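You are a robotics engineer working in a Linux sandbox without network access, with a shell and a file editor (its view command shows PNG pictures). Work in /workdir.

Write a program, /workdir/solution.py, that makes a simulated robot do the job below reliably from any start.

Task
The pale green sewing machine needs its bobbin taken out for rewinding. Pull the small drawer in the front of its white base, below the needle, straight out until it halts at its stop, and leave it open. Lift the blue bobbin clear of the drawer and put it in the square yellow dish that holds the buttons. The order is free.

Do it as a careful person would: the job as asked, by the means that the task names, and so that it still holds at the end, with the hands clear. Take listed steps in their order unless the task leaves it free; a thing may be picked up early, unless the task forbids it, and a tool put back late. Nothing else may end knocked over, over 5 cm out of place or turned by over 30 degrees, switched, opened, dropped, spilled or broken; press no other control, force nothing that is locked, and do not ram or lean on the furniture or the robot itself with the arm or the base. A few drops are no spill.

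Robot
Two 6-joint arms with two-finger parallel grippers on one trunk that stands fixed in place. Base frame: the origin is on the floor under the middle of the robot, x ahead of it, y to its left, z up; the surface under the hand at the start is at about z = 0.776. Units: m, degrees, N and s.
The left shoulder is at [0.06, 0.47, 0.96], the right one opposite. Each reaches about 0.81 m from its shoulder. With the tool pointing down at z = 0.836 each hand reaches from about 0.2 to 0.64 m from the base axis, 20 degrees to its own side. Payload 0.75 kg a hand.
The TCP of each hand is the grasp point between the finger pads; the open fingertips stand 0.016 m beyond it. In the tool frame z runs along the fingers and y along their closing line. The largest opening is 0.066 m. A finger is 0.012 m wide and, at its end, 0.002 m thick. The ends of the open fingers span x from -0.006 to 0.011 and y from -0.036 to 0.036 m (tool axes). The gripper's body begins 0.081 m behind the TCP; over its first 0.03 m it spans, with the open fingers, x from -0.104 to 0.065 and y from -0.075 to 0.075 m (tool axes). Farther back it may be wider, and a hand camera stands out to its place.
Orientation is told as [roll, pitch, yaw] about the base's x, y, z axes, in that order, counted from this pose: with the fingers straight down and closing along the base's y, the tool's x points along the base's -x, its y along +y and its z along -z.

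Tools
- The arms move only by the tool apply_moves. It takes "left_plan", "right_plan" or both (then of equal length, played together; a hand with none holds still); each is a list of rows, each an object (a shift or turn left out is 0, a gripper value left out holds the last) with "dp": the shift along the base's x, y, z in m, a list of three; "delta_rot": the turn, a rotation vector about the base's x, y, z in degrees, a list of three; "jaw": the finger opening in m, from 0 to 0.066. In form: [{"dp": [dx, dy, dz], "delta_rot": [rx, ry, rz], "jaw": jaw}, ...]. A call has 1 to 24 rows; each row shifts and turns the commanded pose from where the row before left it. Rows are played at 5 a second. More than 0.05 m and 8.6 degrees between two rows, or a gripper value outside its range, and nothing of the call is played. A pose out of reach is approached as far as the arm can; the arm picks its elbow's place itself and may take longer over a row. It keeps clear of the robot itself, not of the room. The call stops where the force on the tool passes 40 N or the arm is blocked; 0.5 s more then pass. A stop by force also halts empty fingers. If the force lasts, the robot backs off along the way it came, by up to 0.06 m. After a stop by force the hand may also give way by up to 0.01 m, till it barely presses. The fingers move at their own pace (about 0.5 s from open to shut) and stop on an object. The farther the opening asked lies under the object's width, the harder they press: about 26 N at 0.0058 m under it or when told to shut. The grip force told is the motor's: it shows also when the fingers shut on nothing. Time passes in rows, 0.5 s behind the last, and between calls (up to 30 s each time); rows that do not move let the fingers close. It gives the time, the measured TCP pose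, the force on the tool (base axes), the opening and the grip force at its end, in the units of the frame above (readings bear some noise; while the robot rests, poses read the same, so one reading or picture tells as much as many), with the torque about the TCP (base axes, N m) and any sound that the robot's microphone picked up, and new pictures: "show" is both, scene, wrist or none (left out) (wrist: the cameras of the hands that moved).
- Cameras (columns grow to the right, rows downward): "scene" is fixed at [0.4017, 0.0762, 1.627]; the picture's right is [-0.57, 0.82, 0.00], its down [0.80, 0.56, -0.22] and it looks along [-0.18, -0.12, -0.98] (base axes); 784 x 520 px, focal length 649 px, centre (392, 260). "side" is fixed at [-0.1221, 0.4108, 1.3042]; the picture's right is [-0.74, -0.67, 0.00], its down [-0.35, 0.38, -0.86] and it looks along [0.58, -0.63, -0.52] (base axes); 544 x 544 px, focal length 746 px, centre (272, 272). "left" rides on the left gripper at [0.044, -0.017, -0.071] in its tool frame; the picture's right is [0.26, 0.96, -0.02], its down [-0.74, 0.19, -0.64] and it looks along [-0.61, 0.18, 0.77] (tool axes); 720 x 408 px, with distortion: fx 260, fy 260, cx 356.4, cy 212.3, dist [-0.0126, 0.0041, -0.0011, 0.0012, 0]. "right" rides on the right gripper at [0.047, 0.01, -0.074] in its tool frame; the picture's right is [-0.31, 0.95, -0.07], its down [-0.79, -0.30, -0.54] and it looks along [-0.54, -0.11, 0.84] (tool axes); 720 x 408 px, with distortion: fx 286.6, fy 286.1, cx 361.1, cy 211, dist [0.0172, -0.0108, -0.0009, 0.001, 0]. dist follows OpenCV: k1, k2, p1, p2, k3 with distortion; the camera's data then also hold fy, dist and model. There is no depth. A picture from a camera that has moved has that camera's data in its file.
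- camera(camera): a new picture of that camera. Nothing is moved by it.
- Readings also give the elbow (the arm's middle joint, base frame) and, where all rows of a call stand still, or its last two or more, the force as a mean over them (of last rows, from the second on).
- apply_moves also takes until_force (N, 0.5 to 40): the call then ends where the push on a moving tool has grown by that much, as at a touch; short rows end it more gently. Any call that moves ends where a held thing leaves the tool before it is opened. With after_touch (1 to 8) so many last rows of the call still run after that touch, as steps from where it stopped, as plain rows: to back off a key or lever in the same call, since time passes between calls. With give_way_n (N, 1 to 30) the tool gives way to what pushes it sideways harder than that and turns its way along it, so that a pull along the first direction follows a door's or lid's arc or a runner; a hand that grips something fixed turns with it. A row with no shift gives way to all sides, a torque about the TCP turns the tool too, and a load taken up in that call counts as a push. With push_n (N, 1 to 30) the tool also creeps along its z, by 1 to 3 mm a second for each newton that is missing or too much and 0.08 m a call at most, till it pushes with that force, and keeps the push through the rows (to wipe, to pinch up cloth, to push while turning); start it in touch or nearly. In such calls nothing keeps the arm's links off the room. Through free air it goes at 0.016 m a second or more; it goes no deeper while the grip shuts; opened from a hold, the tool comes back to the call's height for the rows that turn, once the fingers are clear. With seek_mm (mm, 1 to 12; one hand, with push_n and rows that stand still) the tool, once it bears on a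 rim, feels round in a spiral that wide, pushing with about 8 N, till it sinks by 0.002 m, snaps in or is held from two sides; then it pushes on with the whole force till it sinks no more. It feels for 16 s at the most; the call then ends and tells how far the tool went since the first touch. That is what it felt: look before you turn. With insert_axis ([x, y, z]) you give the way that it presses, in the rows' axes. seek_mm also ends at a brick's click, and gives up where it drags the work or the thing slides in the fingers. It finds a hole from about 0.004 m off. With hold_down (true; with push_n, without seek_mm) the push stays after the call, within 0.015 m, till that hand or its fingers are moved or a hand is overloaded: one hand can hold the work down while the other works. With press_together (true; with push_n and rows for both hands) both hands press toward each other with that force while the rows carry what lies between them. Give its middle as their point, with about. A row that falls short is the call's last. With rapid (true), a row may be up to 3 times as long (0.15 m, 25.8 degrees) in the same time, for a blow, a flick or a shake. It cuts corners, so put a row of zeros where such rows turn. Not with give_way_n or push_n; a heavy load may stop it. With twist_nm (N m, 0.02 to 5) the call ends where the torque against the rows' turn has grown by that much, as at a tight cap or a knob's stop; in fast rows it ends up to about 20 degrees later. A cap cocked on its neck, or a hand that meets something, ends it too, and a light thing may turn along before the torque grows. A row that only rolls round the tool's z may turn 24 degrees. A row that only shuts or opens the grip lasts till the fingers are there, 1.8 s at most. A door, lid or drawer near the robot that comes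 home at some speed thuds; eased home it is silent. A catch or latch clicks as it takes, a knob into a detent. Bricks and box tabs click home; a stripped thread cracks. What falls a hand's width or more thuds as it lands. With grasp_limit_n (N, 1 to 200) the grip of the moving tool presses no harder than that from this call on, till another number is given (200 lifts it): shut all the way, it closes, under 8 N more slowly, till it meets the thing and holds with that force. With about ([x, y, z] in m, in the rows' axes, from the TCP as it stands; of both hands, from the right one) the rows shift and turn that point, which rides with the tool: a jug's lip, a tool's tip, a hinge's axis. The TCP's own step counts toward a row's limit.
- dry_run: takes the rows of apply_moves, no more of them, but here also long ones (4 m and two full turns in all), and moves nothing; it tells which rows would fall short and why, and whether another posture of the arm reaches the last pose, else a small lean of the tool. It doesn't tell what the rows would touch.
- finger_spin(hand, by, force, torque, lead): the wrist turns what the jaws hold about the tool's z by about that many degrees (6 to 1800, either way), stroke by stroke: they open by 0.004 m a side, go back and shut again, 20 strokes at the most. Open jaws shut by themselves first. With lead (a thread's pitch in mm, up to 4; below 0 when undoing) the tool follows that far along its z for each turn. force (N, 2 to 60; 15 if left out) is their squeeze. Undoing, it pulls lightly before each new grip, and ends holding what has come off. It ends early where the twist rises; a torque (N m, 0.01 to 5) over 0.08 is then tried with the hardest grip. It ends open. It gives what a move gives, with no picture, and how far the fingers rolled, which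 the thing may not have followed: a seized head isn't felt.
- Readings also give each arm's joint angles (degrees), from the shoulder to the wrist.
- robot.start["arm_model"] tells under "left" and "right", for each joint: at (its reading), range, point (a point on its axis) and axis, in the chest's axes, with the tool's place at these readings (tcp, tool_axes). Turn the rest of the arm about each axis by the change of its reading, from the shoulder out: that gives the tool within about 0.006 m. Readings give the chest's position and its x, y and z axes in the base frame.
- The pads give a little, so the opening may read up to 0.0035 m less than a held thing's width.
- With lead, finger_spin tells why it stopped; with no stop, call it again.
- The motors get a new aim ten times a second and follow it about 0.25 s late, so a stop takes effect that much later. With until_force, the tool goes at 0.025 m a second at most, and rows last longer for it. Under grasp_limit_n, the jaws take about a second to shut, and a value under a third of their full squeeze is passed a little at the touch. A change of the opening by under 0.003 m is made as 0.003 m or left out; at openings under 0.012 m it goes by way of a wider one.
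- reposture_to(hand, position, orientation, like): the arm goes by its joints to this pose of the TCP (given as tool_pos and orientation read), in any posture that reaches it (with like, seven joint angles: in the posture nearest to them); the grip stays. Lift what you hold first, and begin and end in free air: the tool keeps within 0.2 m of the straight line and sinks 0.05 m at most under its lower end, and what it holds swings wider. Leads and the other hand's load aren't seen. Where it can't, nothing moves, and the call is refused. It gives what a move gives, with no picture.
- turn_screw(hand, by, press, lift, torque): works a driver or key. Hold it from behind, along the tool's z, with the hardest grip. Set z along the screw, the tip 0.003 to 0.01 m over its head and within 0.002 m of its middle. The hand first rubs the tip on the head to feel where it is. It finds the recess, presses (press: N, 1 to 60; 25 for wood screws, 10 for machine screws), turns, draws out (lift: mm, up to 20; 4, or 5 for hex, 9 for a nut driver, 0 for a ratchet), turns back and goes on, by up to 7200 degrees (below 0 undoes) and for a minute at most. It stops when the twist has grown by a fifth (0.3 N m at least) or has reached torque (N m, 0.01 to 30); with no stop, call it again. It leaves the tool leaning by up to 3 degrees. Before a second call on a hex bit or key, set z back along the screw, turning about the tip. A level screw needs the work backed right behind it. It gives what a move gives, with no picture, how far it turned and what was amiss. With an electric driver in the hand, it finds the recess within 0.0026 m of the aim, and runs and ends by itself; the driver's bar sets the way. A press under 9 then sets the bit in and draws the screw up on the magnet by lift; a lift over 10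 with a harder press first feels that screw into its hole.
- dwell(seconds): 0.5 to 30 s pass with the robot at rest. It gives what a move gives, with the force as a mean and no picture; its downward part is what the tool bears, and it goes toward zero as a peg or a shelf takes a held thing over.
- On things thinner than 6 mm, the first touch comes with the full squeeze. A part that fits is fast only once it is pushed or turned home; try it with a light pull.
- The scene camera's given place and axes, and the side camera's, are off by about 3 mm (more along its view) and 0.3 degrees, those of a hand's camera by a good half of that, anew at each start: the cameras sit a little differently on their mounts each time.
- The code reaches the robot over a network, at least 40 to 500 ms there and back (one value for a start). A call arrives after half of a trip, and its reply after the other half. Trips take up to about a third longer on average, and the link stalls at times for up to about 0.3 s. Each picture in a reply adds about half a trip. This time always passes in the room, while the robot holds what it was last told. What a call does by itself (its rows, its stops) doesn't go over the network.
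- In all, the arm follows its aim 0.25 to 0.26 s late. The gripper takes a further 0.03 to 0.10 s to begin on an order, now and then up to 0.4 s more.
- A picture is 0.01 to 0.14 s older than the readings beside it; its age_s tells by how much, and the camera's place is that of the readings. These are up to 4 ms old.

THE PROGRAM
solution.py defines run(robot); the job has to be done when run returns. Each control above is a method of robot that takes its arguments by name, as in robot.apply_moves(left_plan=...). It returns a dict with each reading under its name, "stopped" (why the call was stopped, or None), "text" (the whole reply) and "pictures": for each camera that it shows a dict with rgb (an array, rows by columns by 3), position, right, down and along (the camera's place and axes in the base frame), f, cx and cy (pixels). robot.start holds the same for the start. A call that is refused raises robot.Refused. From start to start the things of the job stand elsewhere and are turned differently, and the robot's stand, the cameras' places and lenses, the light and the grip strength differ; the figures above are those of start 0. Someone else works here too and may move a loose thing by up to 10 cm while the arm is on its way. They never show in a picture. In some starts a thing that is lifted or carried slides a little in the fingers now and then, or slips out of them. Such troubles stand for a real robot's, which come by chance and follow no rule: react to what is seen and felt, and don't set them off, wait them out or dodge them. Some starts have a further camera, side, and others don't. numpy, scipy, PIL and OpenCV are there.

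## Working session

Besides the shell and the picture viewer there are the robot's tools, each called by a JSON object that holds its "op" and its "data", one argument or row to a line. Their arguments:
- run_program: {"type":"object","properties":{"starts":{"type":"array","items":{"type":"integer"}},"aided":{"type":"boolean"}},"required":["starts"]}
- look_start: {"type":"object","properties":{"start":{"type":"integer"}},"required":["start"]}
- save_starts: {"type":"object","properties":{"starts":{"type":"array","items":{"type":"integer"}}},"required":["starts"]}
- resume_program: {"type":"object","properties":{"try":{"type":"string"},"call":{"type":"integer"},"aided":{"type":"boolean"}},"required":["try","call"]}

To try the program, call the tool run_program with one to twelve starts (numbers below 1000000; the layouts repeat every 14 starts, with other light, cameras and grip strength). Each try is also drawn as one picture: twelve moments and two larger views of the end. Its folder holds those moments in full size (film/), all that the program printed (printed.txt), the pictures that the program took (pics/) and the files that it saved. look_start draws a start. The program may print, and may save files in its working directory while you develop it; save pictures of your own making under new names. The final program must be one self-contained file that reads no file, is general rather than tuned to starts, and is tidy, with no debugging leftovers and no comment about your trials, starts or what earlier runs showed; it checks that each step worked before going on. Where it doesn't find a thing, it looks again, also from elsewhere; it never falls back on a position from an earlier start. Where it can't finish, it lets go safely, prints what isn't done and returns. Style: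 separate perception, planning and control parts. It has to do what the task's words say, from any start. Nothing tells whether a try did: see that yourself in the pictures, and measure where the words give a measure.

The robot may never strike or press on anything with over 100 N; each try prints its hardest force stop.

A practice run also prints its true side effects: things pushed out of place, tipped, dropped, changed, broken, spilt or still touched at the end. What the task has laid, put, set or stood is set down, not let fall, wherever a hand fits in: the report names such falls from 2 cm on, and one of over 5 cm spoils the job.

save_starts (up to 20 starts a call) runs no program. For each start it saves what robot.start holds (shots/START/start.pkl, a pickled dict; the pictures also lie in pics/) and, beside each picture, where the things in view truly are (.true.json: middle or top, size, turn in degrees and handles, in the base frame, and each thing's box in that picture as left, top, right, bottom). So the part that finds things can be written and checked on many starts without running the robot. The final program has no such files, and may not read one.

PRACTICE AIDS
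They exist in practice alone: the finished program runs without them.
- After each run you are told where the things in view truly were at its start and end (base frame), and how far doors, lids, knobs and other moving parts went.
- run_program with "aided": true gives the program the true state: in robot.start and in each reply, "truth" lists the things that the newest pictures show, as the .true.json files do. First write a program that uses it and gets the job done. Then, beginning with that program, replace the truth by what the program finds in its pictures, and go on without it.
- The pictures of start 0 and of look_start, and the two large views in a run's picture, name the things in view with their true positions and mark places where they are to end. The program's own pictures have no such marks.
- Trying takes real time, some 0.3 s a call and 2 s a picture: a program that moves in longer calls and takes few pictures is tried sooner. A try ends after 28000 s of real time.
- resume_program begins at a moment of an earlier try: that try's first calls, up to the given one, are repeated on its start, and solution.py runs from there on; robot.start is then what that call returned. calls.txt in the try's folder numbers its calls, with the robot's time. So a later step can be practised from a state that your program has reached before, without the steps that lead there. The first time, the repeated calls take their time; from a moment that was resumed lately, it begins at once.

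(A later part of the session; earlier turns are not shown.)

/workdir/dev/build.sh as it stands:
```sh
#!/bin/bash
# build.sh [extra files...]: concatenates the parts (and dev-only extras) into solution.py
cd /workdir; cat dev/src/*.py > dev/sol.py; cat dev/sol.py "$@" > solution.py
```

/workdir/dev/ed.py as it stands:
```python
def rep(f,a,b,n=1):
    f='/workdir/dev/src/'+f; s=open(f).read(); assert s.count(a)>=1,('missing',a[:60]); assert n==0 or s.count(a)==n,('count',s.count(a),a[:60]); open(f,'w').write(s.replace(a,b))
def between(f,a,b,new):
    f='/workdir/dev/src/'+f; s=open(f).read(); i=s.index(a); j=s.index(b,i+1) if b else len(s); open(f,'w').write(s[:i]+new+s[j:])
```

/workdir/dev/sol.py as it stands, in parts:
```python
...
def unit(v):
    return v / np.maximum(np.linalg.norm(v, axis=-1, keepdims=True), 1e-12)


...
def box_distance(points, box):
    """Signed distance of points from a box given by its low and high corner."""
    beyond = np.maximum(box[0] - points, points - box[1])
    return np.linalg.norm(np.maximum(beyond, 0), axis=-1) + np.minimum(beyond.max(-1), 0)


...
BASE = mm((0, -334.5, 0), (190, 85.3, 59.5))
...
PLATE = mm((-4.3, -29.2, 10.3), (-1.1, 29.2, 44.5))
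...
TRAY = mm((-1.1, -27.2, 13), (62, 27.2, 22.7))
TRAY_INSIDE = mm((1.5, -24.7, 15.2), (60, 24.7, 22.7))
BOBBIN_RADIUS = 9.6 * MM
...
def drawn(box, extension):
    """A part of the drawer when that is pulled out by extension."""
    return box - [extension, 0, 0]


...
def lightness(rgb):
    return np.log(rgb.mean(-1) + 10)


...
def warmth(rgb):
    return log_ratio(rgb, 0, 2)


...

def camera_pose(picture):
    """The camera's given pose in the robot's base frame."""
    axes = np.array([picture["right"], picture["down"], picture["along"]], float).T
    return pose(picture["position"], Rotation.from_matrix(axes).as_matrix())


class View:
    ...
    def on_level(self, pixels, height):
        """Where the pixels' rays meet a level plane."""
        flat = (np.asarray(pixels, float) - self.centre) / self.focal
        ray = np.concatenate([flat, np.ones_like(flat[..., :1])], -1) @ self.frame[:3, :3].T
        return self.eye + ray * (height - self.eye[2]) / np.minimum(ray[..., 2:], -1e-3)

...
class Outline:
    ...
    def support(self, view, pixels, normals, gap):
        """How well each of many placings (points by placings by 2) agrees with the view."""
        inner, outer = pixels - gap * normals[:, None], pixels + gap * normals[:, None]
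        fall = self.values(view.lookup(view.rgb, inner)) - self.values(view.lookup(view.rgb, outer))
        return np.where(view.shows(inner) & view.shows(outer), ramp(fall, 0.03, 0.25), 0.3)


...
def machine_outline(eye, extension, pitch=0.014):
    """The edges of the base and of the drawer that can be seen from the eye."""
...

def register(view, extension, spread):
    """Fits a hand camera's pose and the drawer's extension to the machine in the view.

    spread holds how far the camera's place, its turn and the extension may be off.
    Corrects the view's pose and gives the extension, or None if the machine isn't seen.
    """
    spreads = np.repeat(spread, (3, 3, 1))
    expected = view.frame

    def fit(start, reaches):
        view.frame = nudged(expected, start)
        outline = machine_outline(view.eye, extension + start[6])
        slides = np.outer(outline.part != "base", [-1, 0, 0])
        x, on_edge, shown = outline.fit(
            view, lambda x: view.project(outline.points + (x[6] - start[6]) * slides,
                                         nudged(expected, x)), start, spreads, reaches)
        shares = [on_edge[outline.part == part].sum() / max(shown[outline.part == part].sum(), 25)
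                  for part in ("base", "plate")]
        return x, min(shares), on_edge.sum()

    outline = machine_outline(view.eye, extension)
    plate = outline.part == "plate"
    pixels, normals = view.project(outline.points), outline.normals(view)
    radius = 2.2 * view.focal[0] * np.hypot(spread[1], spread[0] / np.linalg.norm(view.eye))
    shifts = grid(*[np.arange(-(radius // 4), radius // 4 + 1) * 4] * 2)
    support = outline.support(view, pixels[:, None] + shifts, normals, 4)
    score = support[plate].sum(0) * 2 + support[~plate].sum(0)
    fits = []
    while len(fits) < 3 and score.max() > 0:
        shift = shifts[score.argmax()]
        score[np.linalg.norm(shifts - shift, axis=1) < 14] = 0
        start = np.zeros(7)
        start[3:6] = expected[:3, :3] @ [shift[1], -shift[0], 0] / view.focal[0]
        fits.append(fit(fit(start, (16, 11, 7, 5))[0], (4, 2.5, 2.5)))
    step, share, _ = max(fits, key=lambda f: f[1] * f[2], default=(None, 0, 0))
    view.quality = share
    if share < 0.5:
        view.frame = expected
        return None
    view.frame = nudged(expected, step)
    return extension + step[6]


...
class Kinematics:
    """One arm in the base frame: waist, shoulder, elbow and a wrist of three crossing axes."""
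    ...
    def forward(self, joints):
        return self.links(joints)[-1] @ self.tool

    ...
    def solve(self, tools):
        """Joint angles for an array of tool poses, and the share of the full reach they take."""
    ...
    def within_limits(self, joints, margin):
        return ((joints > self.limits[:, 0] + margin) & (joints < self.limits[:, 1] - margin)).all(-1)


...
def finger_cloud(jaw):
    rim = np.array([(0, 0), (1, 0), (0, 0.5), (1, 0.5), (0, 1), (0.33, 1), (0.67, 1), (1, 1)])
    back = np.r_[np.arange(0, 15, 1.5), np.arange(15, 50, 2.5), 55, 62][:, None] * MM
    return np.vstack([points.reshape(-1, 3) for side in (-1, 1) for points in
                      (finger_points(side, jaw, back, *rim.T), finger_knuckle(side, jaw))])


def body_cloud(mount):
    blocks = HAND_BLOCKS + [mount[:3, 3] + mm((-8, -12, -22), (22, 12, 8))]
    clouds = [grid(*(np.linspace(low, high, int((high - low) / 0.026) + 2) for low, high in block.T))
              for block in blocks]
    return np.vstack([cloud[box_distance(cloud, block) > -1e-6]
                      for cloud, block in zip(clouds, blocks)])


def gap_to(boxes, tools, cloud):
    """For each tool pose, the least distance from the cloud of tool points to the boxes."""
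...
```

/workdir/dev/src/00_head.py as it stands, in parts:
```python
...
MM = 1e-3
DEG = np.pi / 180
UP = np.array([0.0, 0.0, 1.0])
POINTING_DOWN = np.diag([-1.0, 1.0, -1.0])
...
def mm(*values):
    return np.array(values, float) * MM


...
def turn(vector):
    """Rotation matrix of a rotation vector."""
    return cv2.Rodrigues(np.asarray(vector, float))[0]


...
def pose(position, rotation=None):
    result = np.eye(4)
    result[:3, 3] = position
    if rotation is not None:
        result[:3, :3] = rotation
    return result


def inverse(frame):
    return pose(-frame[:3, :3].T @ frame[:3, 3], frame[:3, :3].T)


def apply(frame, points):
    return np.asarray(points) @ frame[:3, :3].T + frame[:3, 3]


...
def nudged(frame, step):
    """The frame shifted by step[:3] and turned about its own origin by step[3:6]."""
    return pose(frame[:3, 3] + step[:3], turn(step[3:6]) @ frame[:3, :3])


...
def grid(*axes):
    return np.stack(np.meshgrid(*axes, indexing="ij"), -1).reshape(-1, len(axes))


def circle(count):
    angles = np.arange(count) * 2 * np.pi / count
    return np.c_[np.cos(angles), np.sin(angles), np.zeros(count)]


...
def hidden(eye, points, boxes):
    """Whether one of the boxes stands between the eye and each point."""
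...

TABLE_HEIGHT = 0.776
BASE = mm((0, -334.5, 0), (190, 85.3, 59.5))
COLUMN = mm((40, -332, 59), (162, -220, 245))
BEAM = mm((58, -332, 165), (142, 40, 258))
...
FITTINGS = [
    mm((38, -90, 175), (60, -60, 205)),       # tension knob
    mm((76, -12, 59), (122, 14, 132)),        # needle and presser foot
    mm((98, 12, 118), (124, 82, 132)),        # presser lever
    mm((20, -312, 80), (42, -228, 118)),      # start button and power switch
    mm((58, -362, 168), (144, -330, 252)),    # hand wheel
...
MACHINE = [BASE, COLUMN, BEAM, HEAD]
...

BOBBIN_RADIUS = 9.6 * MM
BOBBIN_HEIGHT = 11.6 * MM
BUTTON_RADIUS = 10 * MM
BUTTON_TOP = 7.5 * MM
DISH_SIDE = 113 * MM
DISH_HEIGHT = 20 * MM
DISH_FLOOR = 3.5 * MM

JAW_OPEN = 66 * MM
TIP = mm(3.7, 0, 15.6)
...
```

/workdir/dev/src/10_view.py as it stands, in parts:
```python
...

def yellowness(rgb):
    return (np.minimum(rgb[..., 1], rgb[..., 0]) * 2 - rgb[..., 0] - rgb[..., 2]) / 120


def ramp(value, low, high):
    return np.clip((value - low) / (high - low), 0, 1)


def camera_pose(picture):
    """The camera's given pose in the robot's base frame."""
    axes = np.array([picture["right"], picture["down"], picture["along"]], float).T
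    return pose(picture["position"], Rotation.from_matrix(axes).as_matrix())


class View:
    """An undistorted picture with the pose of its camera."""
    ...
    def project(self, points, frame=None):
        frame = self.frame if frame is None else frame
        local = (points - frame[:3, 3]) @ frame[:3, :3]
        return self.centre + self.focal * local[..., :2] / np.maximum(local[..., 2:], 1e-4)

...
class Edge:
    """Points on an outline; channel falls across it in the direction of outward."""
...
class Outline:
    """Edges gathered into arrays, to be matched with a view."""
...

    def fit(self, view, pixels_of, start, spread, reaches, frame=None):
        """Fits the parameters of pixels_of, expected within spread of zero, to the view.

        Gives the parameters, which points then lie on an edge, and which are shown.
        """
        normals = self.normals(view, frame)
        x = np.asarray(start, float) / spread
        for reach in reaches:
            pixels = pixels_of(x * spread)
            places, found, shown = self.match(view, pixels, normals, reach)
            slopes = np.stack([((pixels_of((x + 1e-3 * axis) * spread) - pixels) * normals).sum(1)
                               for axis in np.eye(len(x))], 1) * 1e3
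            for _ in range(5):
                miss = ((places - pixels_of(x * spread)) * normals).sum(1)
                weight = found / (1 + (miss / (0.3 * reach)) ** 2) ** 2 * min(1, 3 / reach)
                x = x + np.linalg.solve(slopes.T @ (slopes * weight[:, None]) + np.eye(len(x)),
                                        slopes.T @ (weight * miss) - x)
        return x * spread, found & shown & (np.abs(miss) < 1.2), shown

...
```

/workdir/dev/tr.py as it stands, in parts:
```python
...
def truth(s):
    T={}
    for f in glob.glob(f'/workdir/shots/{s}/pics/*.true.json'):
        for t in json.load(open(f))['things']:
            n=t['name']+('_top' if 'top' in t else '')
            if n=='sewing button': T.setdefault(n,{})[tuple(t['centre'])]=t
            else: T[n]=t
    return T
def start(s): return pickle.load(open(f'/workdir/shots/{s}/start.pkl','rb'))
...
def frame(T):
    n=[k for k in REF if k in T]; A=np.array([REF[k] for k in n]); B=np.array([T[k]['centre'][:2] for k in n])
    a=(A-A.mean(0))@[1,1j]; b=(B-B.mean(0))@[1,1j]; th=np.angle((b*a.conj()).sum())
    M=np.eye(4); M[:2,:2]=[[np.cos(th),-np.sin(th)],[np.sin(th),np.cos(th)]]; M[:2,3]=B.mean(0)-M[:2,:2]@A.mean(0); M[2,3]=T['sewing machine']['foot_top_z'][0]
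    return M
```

View /workdir/dev/a.png

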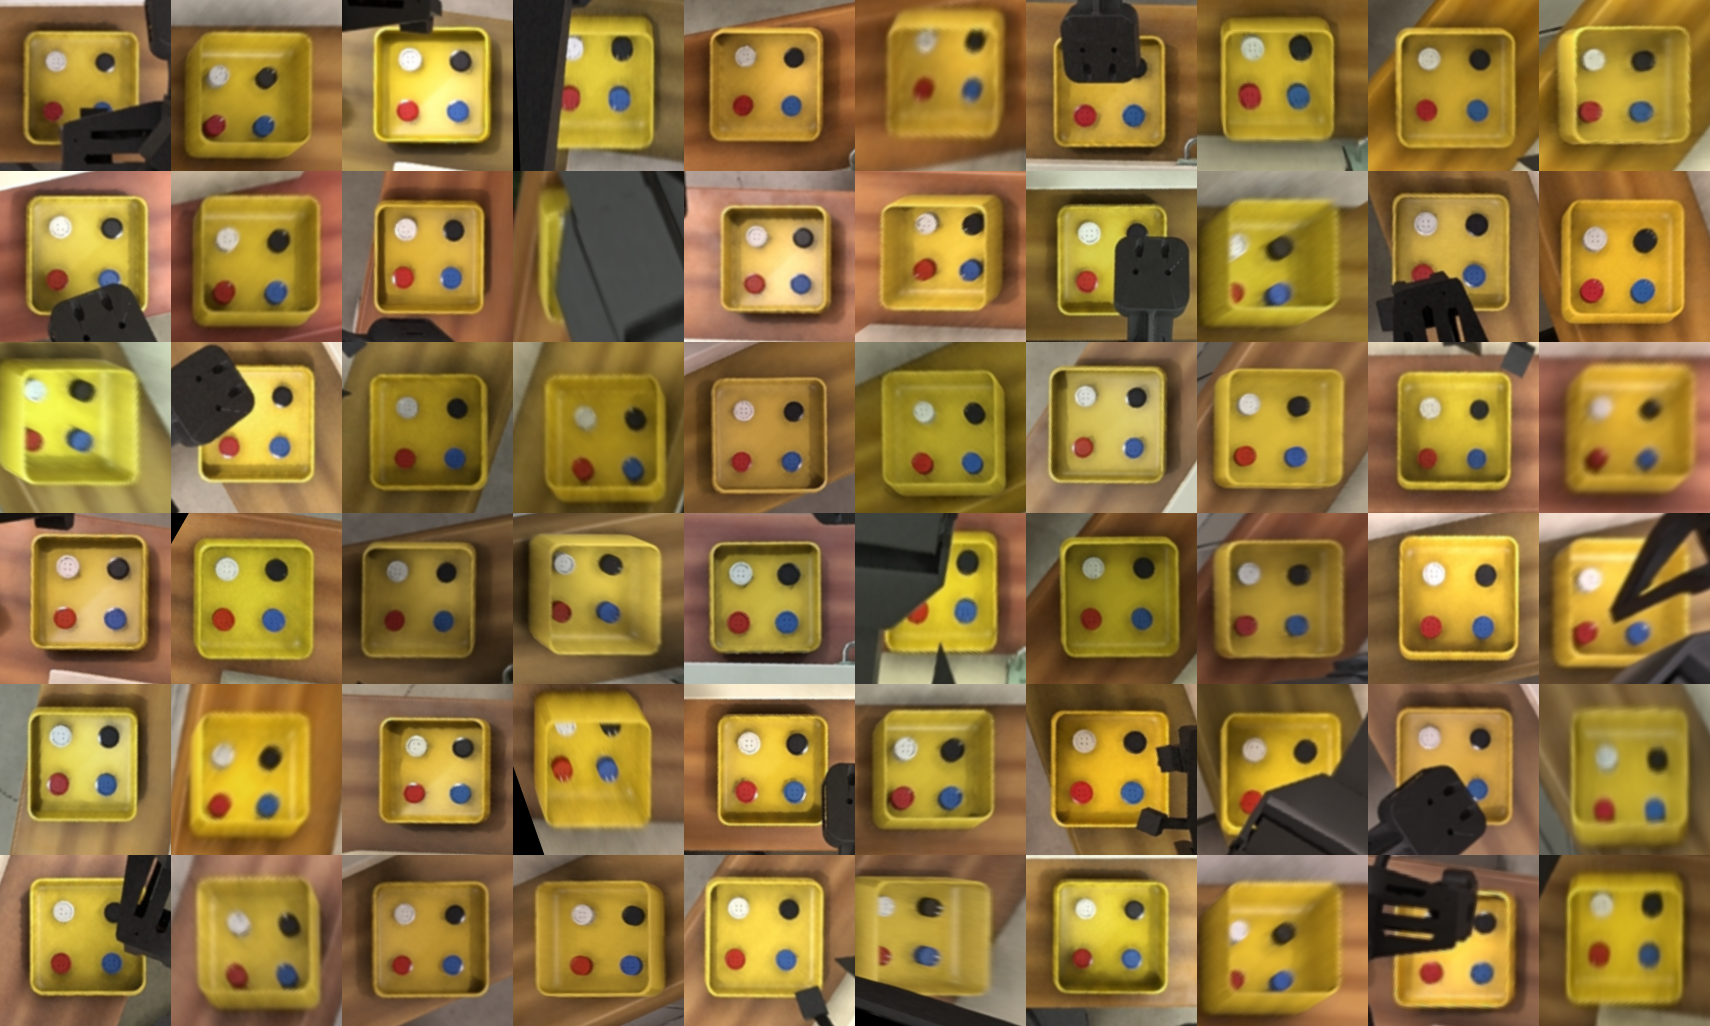

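```bash
cd /workdir; cat > dev/src/30_dish.py <<'E'


# --------------------------------------------------------------------------------------
# Perception: the dish
# --------------------------------------------------------------------------------------

@dataclass
class Dish:
    frame: np.ndarray
    side: float
    certainty: float = 0.0
    free_spot: np.ndarray = None

    @property
    def middle(self):
        return self.frame[:3, 3]

    @property
    def outside(self):
        return np.array([[-self.side / 2] * 2 + [0], [self.side / 2] * 2 + [DISH_HEIGHT]])

    @property
    def inside(self):
        return self.outside + [[DISH_WALL, DISH_WALL, DISH_FLOOR], [-DISH_WALL, -DISH_WALL, 0]]

    def holds(self, points):
        return np.abs(apply(inverse(self.frame), points)[..., :2]).max(-1) < self.side / 2


def spot_dish(view):
    """The square patch of the table that is yellowest against its surroundings."""
    cell = 4 * MM
    xs, ys = (np.arange(low, high, cell) for low, high in WORK_AREA.T)
    places = grid(xs, ys, [DISH_HEIGHT * 0.6]).reshape(len(xs), len(ys), 3)
    colours, shown = view.colours(places)
    shown = np.float32(shown & ~hidden(view.eye, places, MACHINE))
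    yellow = np.float32(np.maximum(yellowness(colours), 0) * shown)
    offsets = grid(*[np.arange(-28, 29) * cell] * 2, [0]).reshape(57, 57, 3)

    def band_mean(yaw, inner, outer):
        distance = np.abs(offsets @ turn(UP * yaw)).max(-1)
        band = np.float32((distance > inner) & (distance < outer))
        share = cv2.filter2D(shown, -1, band / band.sum())
        return cv2.filter2D(yellow, -1, band / band.sum()) / (share + 0.01), share

    spots = []
    for yaw in np.arange(0, 90, 10) * DEG:
        within, seen = band_mean(yaw, 0.3 * DISH_SIDE, 0.47 * DISH_SIDE)
        around, seen_around = band_mean(yaw, 0.54 * DISH_SIDE, 0.68 * DISH_SIDE)
        contrast = (within - 1.2 * around) * ramp(np.minimum(seen, seen_around), 0.1, 0.5)
        middle = places.reshape(-1, 3)[contrast.argmax()] * [1, 1, 0]
        spots.append(Dish(pose(middle, turn(UP * yaw)), DISH_SIDE, contrast.max()))
    return max(spots, key=lambda dish: dish.certainty)


def fit_dish(view, dish):
    """Fits the dish's place, turn and size to its outline; certainty is the share found."""
    edges = []
    for outward in circle(4) @ dish.frame[:3, :3].T:
        along = np.cross(UP, outward)
        foot = dish.middle + dish.side * (outward / 2 + np.outer(np.linspace(-0.38, 0.38, 25), along))
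        shows_wall = outward @ (view.eye - foot[0]) > 0
        edges.append(Edge(foot + UP * (0 if shows_wall else DISH_HEIGHT), along, outward, yellowness))
    outline = Outline(edges)
    local = apply(inverse(dish.frame), outline.points)

    def frame_of(x):
        return nudged(dish.frame, np.r_[x[:2], 0, 0, 0, x[2]])

    x, on_edge, _ = outline.fit(
        view, lambda x: view.project(apply(frame_of(x), local * [1 + x[3], 1 + x[3], 1])),
        np.zeros(4), np.r_[mm(8, 8), 6 * DEG, 0.02], (18, 12, 8, 6, 4), tolerance=2.5)
    return Dish(frame_of(x), dish.side * (1 + x[3]), on_edge.mean())


def find_dish(view):
    """The yellow dish with things in it, with the roomiest place on its floor, or None."""
    rough = spot_dish(view)
    if rough.certainty < 0.08:
        return None
    dish = fit_dish(view, rough)
    steps = np.arange(-38, 39) * MM
    local = grid(steps, steps, [DISH_FLOOR + BUTTON_HEIGHT / 2]).reshape(len(steps), -1, 3)
    colours, shown = view.colours(apply(dish.frame, local))
    if dish.certainty < 0.3 or shown.mean() < 0.3:
        return None
    yellow = yellowness(colours)
    taken = shown & (yellow < 0.3 * np.median(yellow[shown]))
    if not 0.02 < taken[shown].mean() < 0.6:
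        return None
    room = np.minimum(cv2.distanceTransform(np.uint8(~taken), cv2.DIST_L2, 5) * MM, 24 * MM)
    merit = room - 0.4 * np.linalg.norm(local[..., :2], axis=-1) - ramp(np.abs(local).max(-1), 0.025, 1)
    dish.free_spot = apply(dish.frame, np.r_[local.reshape(-1, 3)[merit.argmax(), :2], DISH_FLOOR])
    return dish
E
python3 - <<'E'
import sys; sys.path.insert(0,'dev')
from ed import *
between('00_head.py','BOBBIN_RADIUS =','JAW_OPEN','''BOBBIN_RADIUS = 9.6 * MM
BOBBIN_HEIGHT = 11.6 * MM
BUTTON_HEIGHT = 4 * MM
DISH_SIDE = 113 * MM
DISH_HEIGHT = 20 * MM
DISH_FLOOR = 3.5 * MM
DISH_WALL = 5 * MM

''')
rep('00_head.py','TABLE_HEIGHT = 0.776\n','TABLE_HEIGHT = 0.776\nWORK_AREA = mm((-340, -720), (260, 560))\n')
rep('10_view.py','reaches, frame=None):','reaches, frame=None, tolerance=1.2):')
rep('10_view.py','(np.abs(miss) < 1.2)','(np.abs(miss) < tolerance)')
between('10_view.py','def yellowness','def ramp','''def yellowness(rgb):
    red, green, blue = np.moveaxis(rgb, -1, 0)
    return (2 * np.minimum(red, green) - red - blue) / (0.5 * red + 40)


def blueness(rgb):
    return np.log((rgb[..., 2] + 10) / (np.maximum(rgb[..., 0], 0.8 * rgb[..., 1]) + 10))


''')
E
dev/build.sh; cat > dev/t_dish.py <<'E'
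import sys,time,pickle; sys.path.insert(0,'/workdir/dev')
from tr import truth,start,frame; from sol import *; from mont import mont
np.set_printoptions(suppress=True,precision=0,linewidth=200)
E={}
for s in range(60):
    T=truth(s); d=start(s); M=frame(T)
    if 'button saucer' not in T: continue
    c=apply(inverse(M),T['button saucer']['centre']); out=[]
    for cam in ('scene','side','left','right'):
        v=View(d['pictures'][cam],inverse(M)@camera_pose(d['pictures'][cam])); t=time.time()
        D=find_dish(v); t=time.time()-t; r=spot_dish(v)
        if D is None: 
            if cam in('scene','side'): out.append('%s none(%.2f %.0f)'%(cam,r.certainty,np.linalg.norm((r.middle-c)[:2])/MM))
            continue
        e=np.linalg.norm((D.middle-c)[:2])/MM; e2=np.linalg.norm((D.free_spot-c)[:2])/MM; E.setdefault(cam,[]).append((e,e2,r.certainty*100,D.certainty*100))
        if max(e,e2)>(14 if cam[0]=='s' else 35): out.append('%s %.0f %.0f c%.2f %.2f'%(cam,e,e2,r.certainty,D.certainty))
    if out: print(s,out)
for k,v in E.items(): print(k,len(v),np.percentile(v,[0,10,50,90],axis=0).T)
print(t)
E
python3 dev/t_dish.py
```

```text
1 ['left 657 658 c0.10 0.33']
3 ['scene 53 49 c0.30 0.45']
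4 ['side none(0.17 263)', 'left 504 504 c0.13 0.30']
6 ['side 17 25 c0.17 0.31']
12 ['side none(0.15 366)']
14 ['side 14 14 c0.36 1.00']
23 ['side 44 48 c0.23 0.42']
24 ['scene 2 16 c0.15 0.75']
26 ['left 45 45 c0.21 0.58']
29 ['scene 63 53 c0.25 0.56']
33 ['scene 17 5 c0.26 0.67']
36 ['left 32 35 c0.54 0.75']
37 ['scene 5 22 c0.39 0.72']
38 ['scene 14 14 c0.34 0.77']
45 ['scene 27 42 c0.12 0.65', 'side none(0.14 335)']
54 ['side none(0.15 14)']
56 ['scene 53 47 c0.28 0.42']
57 ['scene 23 9 c0.20 0.58', 'side 49 55 c0.26 0.74', 'right 74 89 c0.15 0.30']
scene 60 [[  0.   2.   4.  14.]
 [  0.   2.   5.  14.]
 [ 12.  22.  33.  48.]
 [ 42.  67. 100. 100.]]
side 56 [[  1.   2.   5.   9.]
 [  1.   2.   5.  11.]
 [ 13.  23.  33.  51.]
 [ 31.  72. 100. 100.]]
left 30 [[ 4.  6. 14. 33.]
 [ 3.  7. 15. 36.]
 [10. 22. 38. 53.]
 [30. 43. 70. 94.]]
right 54 [[  3.   7.  12.  31.]
 [  3.   7.  12.  32.]
 [ 15.  27.  41.  58.]
 [ 30.  62. 100. 100.]]
0.1475074291229248
```

```bash
cd /workdir; cat > dev/src/40_bobbin.py <<'E'


# --------------------------------------------------------------------------------------
# Perception: the scene as a whole, and the bobbin in it
# --------------------------------------------------------------------------------------

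@dataclass
class Scene:
    """What is known of the workplace; frame is the machine's in the robot's base frame."""
    frame: np.ndarray
    extension: float = 0.0
    dish: Dish = None

    def in_tray(self, points):
        low, high = drawn(TRAY, self.extension)[:, :2]
        return ((points[..., :2] > low) & (points[..., :2] < np.minimum(high, [0, 1]))).all(-1)

    def in_dish(self, points):
        return self.dish.holds(points) if self.dish else np.zeros(points.shape[:-1], bool)

    def floor(self, points):
        """The height of what a thing at these places rests on."""
        on_base = box_distance(points[..., :2], BASE[:, :2]) < 0
        return np.select([self.in_tray(points), on_base, self.in_dish(points)],
                         [TRAY_INSIDE[0, 2], BASE[1, 2], DISH_FLOOR], 0.0)

    def screens(self):
        """The boxes that block a view."""
        return MACHINE + [drawn(PLATE, self.extension)]


@dataclass
class Bobbin:
    middle: np.ndarray
    axis: np.ndarray
    certainty: float = 0.0

    @property
    def upright(self):
        return self.axis[2] > 0.5


def masked_mean(values, mask):
    """Means over the last axis, which fade where the mask leaves less than half of it."""
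    return (values * mask).mean(-1) / np.maximum(mask.mean(-1), 0.5)


def bobbin_likeness(view, scene, middles, axes, needs_thread):
    """How much each placing looks like a bobbin: a bored grey flange beside blue thread."""
    sight = unit(view.eye - middles)
    facing = (sight * axes).sum(1)
    axes = axes * np.where(facing < 0, -1, 1)[:, None]
    sideways = unit(np.cross(axes, sight))
    frames = np.stack([np.cross(sideways, axes), sideways, axes], 1)
    pixels_per_metre = view.focal[0] / np.linalg.norm(view.eye - middles, axis=1)

    def read(local):
        points = middles[:, None] + local @ frames
        colours, shown = view.colours(points)
        return colours, shown & ~hidden(view.eye, points, scene.screens())

    face = UP * BOBBIN_HEIGHT / 2
    bore, bore_shown = read(circle(5) * 1.3 * MM + face)
    collar, collar_shown = read(circle(8) * 4.2 * MM + face)
    flange, flange_shown = read(circle(12) * 7.8 * MM + face)
    ring = circle(16)[[-3, -2, -1, 0, 1, 2, 3]] * 9.2 * MM
    thread, thread_shown = read(np.vstack([ring + face * share for share in (-0.6, 0, 0.5)]))
    beside, beside_shown = read(np.vstack([circle(12) * 13 * MM + face * 1.5, ring * 1.3 - face * 1.7,
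                                           circle(4)[[1, 3]] * 13 * MM]))

    depth = lightness(collar) - lightness(bore).mean(1, keepdims=True)
    depth = np.where(collar_shown, depth, 2).min(1) * bore_shown.all(1) * (collar_shown.mean(1) > 0.6)
    grey = masked_mean(ramp(np.abs(warmth(flange)), 0.5, 0.3), flange_shown)
    blue = masked_mean(ramp(blueness(thread), 0.15, 0.5), thread_shown)
    stray = masked_mean(ramp(blueness(beside), 0.25, 0.5), beside_shown)
    face_weight = ramp(np.abs(facing) * pixels_per_metre * 2 * BOBBIN_RADIUS, 3, 14)
    thread_width = np.sqrt(1 - facing ** 2 + 1e-9) * pixels_per_metre * BOBBIN_HEIGHT
    thread_weight = 1.0 if needs_thread else 0.6 * ramp(thread_width, 4, 12)
    bored = grey * (0.15 + 0.85 * np.tanh(np.maximum(depth, 0) / 0.3))
    return (1 - face_weight * (1 - bored)) * (1 - thread_weight * (1 - blue)) - 1.5 * stray


def find_bobbin_near(view, scene, place, radius, needs_thread=True):
    """The likeliest bobbin, standing or lying, within the radius of a place, or None."""
    def best(centre, offsets, axes):
        middles = np.repeat(centre * [1, 1, 0] + grid(offsets, offsets, [0]), len(axes), 0)
        axes = np.tile(axes, (len(offsets) ** 2, 1))
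        middles[:, 2] = scene.floor(middles) + np.where(axes[:, 2], BOBBIN_HEIGHT / 2, BOBBIN_RADIUS)
        likeness = bobbin_likeness(view, scene, middles, axes, needs_thread or not axes[0, 2])
        return Bobbin(middles[likeness.argmax()], axes[likeness.argmax()], likeness.max())

    fine = np.arange(-1.5, 1.6, 0.25) * MM
    standing = best(place, np.arange(-radius, radius, 1.2 * MM), UP[None])
    standing = best(standing.middle, fine, UP[None])
    lying = best(place, np.arange(-radius, radius, 2.5 * MM), circle(16)[:8])
    lying = best(lying.middle, fine[::2], [turn(UP * a * DEG) @ lying.axis for a in range(-15, 16, 5)])
    found = standing if standing.certainty > 0.85 * lying.certainty else lying
    return found if found.certainty > 0.35 else None


def search_bobbin(view, scene):
    """The likeliest bobbin at any blue patch of its size in the view, or None."""
    blue = np.uint8((blueness(view.rgb) > 0.35) & (view.free > 0.99))
    _, _, stats, centres = cv2.connectedComponentsWithStats(blue)
    found = []
    for area, centre in zip(stats[1:, cv2.CC_STAT_AREA], centres[1:]):
        for floor in (0.0, TRAY_INSIDE[0, 2], BASE[1, 2]):
            place = view.on_level(centre, floor + BOBBIN_HEIGHT / 2)
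            size = np.sqrt(area) * np.linalg.norm(view.eye - place) / view.focal[0]
            if (box_distance(place[:2], WORK_AREA) < 0 and abs(scene.floor(place) - floor) < 5 * MM
                    and 4 * MM < size < 24 * MM):
                found.append(find_bobbin_near(view, scene, place, 14 * MM))
    return surest(found)
E
python3 - <<'E'
import sys; sys.path.insert(0,'dev')
from ed import *
rep('10_view.py','def camera_pose','''def surest(findings):
    return max(filter(None, findings), key=lambda finding: finding.certainty, default=None)


def camera_pose''')
rep('30_dish.py','dish.certainty < 0.3 or','dish.certainty < 0.45 or')
between('20_machine.py','def register',None,'''def register(view, extension, spread):
    """Fits a hand camera's pose and the drawer's extension to the machine in the view.

    spread holds how far the camera's place, its turn and the extension may be off.
    Corrects the view's pose and gives the extension, or None if the drawer isn't seen.
    """
    spreads = np.repeat(spread, (3, 3, 1))
    expected = view.frame

    def fit(start, reaches):
        view.frame = nudged(expected, start)
        outline = machine_outline(view.eye, extension + start[6])
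        sliding = outline.part != "base"
        x, on_edge, shown = outline.fit(
            view, lambda x: view.project(outline.points - np.outer(sliding, [x[6] - start[6], 0, 0]),
                                         nudged(expected, x)), start, spreads / 2, reaches)
        share = min(on_edge.sum() / max(shown.sum(), 60),
                    on_edge[sliding].sum() / max(shown[sliding].sum(), 40))
        return x, share, on_edge.sum()

    outline = machine_outline(view.eye, extension)
    pixels, normals = view.project(outline.points), outline.normals(view)
    radius = 2.2 * view.focal[0] * np.hypot(spread[1], spread[0] / np.linalg.norm(view.eye))
    shifts = grid(*[np.arange(-(radius // 4), radius // 4 + 1) * 4] * 2)
    score = np.where(outline.part == "plate", 2, 1) @ outline.support(
        view, pixels[:, None] + shifts, normals, 4)
    fits = []
    while len(fits) < 3 and score.max() > 0:
        shift = shifts[score.argmax()]
        score[np.linalg.norm(shifts - shift, axis=1) < 14] = 0
        start = np.zeros(7)
        start[3:6] = expected[:3, :3] @ [shift[1], -shift[0], 0] / view.focal[0]
        fits.append(fit(fit(start, (16, 11, 7, 5))[0], (4, 2.5, 2.5)))
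    step, share, _ = max(fits, key=lambda f: f[1] * f[2], default=(None, 0, 0))
    view.quality = share
    if share < 0.55:
        view.frame = expected
        return None
    view.frame = nudged(expected, step)
    return extension + step[6]
''')
E
dev/build.sh; cat > dev/t_bob.py <<'E'
import pickle,sys,time
sys.path.insert(0,'/workdir/dev')
from sol import *; from ov3 import *; import tr
np.set_printoptions(suppress=True,precision=1,linewidth=200)
for s in (0,1):
    M=tr.frame(tr.truth(s))
    for l in pickle.load(open(f'runs/006_start{s}/data.pkl','rb'))[0]:
        if l['e0']<.02: continue
        v=View(l['pic'],l['exp']); v.free=l['free'].astype(np.float32)
        e=register(v,.055,l['spread']); sc=Scene(M,e or .055); t=time.time()
        b=find_bobbin_near(v,sc,mm(-25,0,0),22*MM,False); t1=time.time(); b2=search_bobbin(v,sc)
        tb=[apply(inverse(M),x['centre']) for x in l['truth'] if x['name']=='fitted bobbin']
        f=lambda b: b and '%s %s %.2f'%((b.middle-(tb[0] if tb else 0))/MM,'up' if b.upright else b.axis,b.certainty)
        print(l['tag'],e and round(e*1000,1),'%.2f'%v.quality,f(b),'|',f(b2),'%.1f %.1f'%(t1-t,time.time()-t1))
E
python3 dev/t_bob.py
```

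```text
held 54.2 0.86 None | None 0.2 0.0
open 55.0 0.89 [-0.7 -0.4  1. ] up 0.40 | [  7.5 198.9 -14.2] up 0.36 0.2 0.3
top0 55.0 0.93 [-0.5  0.1  1. ] up 0.72 | [-1.   0.4  1. ] up 0.54 0.2 1.0
low0 55.1 0.88 [-1.7 -0.4  1. ] up 0.65 | [-1.4 -0.6  1. ] up 0.42 0.2 0.2
top45 54.8 1.00 [-0.5 -1.4  1. ] up 0.72 | [-0.6 -1.3  1. ] up 0.46 0.2 0.9
low45 55.1 0.85 [ 0.2 -1.9  1. ] up 0.61 | [ 0.2 -1.9  1. ] up 0.47 0.2 0.3
top90 55.3 0.80 [-0.  -1.6  1. ] up 0.82 | [ 46.2 287.8 -14.2] up 0.40 0.2 0.4
low90 55.0 0.92 [ 0.5 -1.9  1. ] up 0.62 | [-37.9 170.2 -10.4] [1.  0.3 0. ] 0.50 0.2 0.3
top-45 55.1 1.00 [0.2 0.  1. ] up 0.69 | [-20.4   5.4   4.8] [0.2 1.  0. ] 0.57 0.2 0.2
low-45 55.1 0.85 [-0.3  1.   1. ] up 0.79 | [-0.1  1.1  1. ] up 0.66 0.2 0.2
top-90 55.1 0.98 [-0.3  0.8  1. ] up 0.77 | [ -79.5 -216.6  -10.4] [-1.   0.3  0. ] 0.48 0.2 0.2
low-90 55.2 0.71 [-0.5  1.3  1. ] up 0.68 | [ -25.  -482.4  -14.2] up 0.98 0.2 0.1
held None 0.50 None | None 0.2 0.0
open 55.2 0.87 [-1.4 -0.  -0. ] up 0.37 | [ 12.8 210.9 -11.4] [-0.8  0.6  0. ] 0.41 0.2 0.1
top0 55.0 0.98 [-1.   0.2 -0. ] up 0.85 | [-1.1  0.2 -0. ] up 0.75 0.2 0.3
low0 55.1 0.89 [-1.7  0.5 -0. ] up 0.93 | [-1.7  0.4 -0. ] up 0.89 0.2 0.3
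top45 54.9 0.99 [ 0.2  0.2 -0. ] up 0.78 | [-0.1  0.2 -0. ] up 0.44 0.2 0.2
low45 55.0 0.98 [ 0.2 -0.  -0. ] up 0.70 | [-1.3 -0.4 -0. ] up 0.52 0.2 0.3
top90 54.7 1.00 [ 0.8  0.3 -0. ] up 0.78 | [-50.2 193.9 -11.4] [1.  0.2 0. ] 0.54 0.2 0.5
low90 54.9 0.80 [-0.5 -1.7 -0. ] up 0.72 | [-0.6 -1.5 -0. ] up 0.51 0.2 0.5
top-45 55.0 0.98 [-0.7  1.2 -0. ] up 0.84 | [-0.6  1.4 -0. ] up 0.73 0.2 0.2
low-45 55.0 0.92 [ 0.3  1.7 -0. ] up 0.88 | [ 0.1  1.5 -0. ] up 0.80 0.2 0.3
top-90 54.8 0.76 [-0.   1.7 -0. ] up 0.82 | None 0.2 0.2
low-90 55.0 0.69 [ 1. -0. -0.] up 0.68 | [ 0.4  2.  -0. ] up 0.40 0.2 0.1
```

```bash
cd /workdir; python3 - <<'E'
import sys; sys.path.insert(0,'/workdir/dev')
from tr import *; from sol import *
np.set_printoptions(suppress=True,precision=3,linewidth=200)
d=start(0); print(d['arm_model']['left']['range'], d['arm_model']['left']['point'])
v=View(d['pictures']['scene'],camera_pose(d['pictures']['scene']))
for z in (0.86,0.88,0.9): print(v.on_level([(310,130),(560,305),(300,135)],z))
# clearance of a joint-space move to the parking pose
worst=[]
for s in range(60):
    d=start(s); M=frame(truth(s))
    for h,sg,off in (('left',1,.3),('right',-1,.52)):
        K=Kinematics(d,h); q0=np.radians(d[h+'_joint angles'])[K.JOINTS]; T0=K.forward(q0)
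        y=sg*max(sg*T0[1,3],sg*M[1,3]+off)
        q1,st=K.solve(pose([0.3,y,1.06],POINTING_DOWN)[None]); q1=q1[0]
        Ts=np.array([inverse(M)@K.forward(q0+(q1-q0)*k) for k in np.linspace(0,1,15)])
        g=gap_to(MACHINE+FITTINGS,Ts,np.vstack([body_cloud(pose(mm(45,0,-72))),finger_cloud(.066)]))
        worst.append((g.min(),g[0],st[0],K.within_limits(q1,3*DEG),T0[2,3],y,np.degrees(q1[4])))
w=np.array(worst); print(w[np.argsort(w[:,0])[:4]], w.min(0), w.max(0), w[:,3].mean())
E
```

```text
[[-175.0, 175.0], [-104.0, 70.0], [0.0, 0.0], [2.0, 178.0], [-175.0, 175.0], [-105.0, 126.0], [-175.0, 175.0]] [[0.06, 0.47, -0.048], [0.06, 0.47, 0.0], [0.06, 0.47, 0.0], [0.1384, 0.373, 0.2792], [0.2638, 0.2179, 0.2638], [0.3265, 0.1404, 0.2561], [0.3257, 0.1413, 0.1514]]
[[ 0.181 -0.202  0.86 ]
 [ 0.192  0.175  0.86 ]
 [ 0.194 -0.209  0.86 ]]
[[ 0.187 -0.195  0.88 ]
 [ 0.197  0.173  0.88 ]
 [ 0.199 -0.201  0.88 ]]
[[ 0.193 -0.188  0.9  ]
 [ 0.203  0.17   0.9  ]
 [ 0.205 -0.194  0.9  ]]
[[ 0.014  0.031  0.659  1.     0.968 -0.36  89.265]
 [ 0.019  0.019  0.661  1.     1.007 -0.584 89.232]
 [ 0.021  0.021  0.636  1.     0.954 -0.441 89.944]
 [ 0.022  0.024  0.638  1.     1.021 -0.514 89.888]] [ 0.014  0.019  0.634  1.     0.952 -0.638 88.857] [  0.05    0.05    1.012   1.      1.1     0.828 118.478] 1.0
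```

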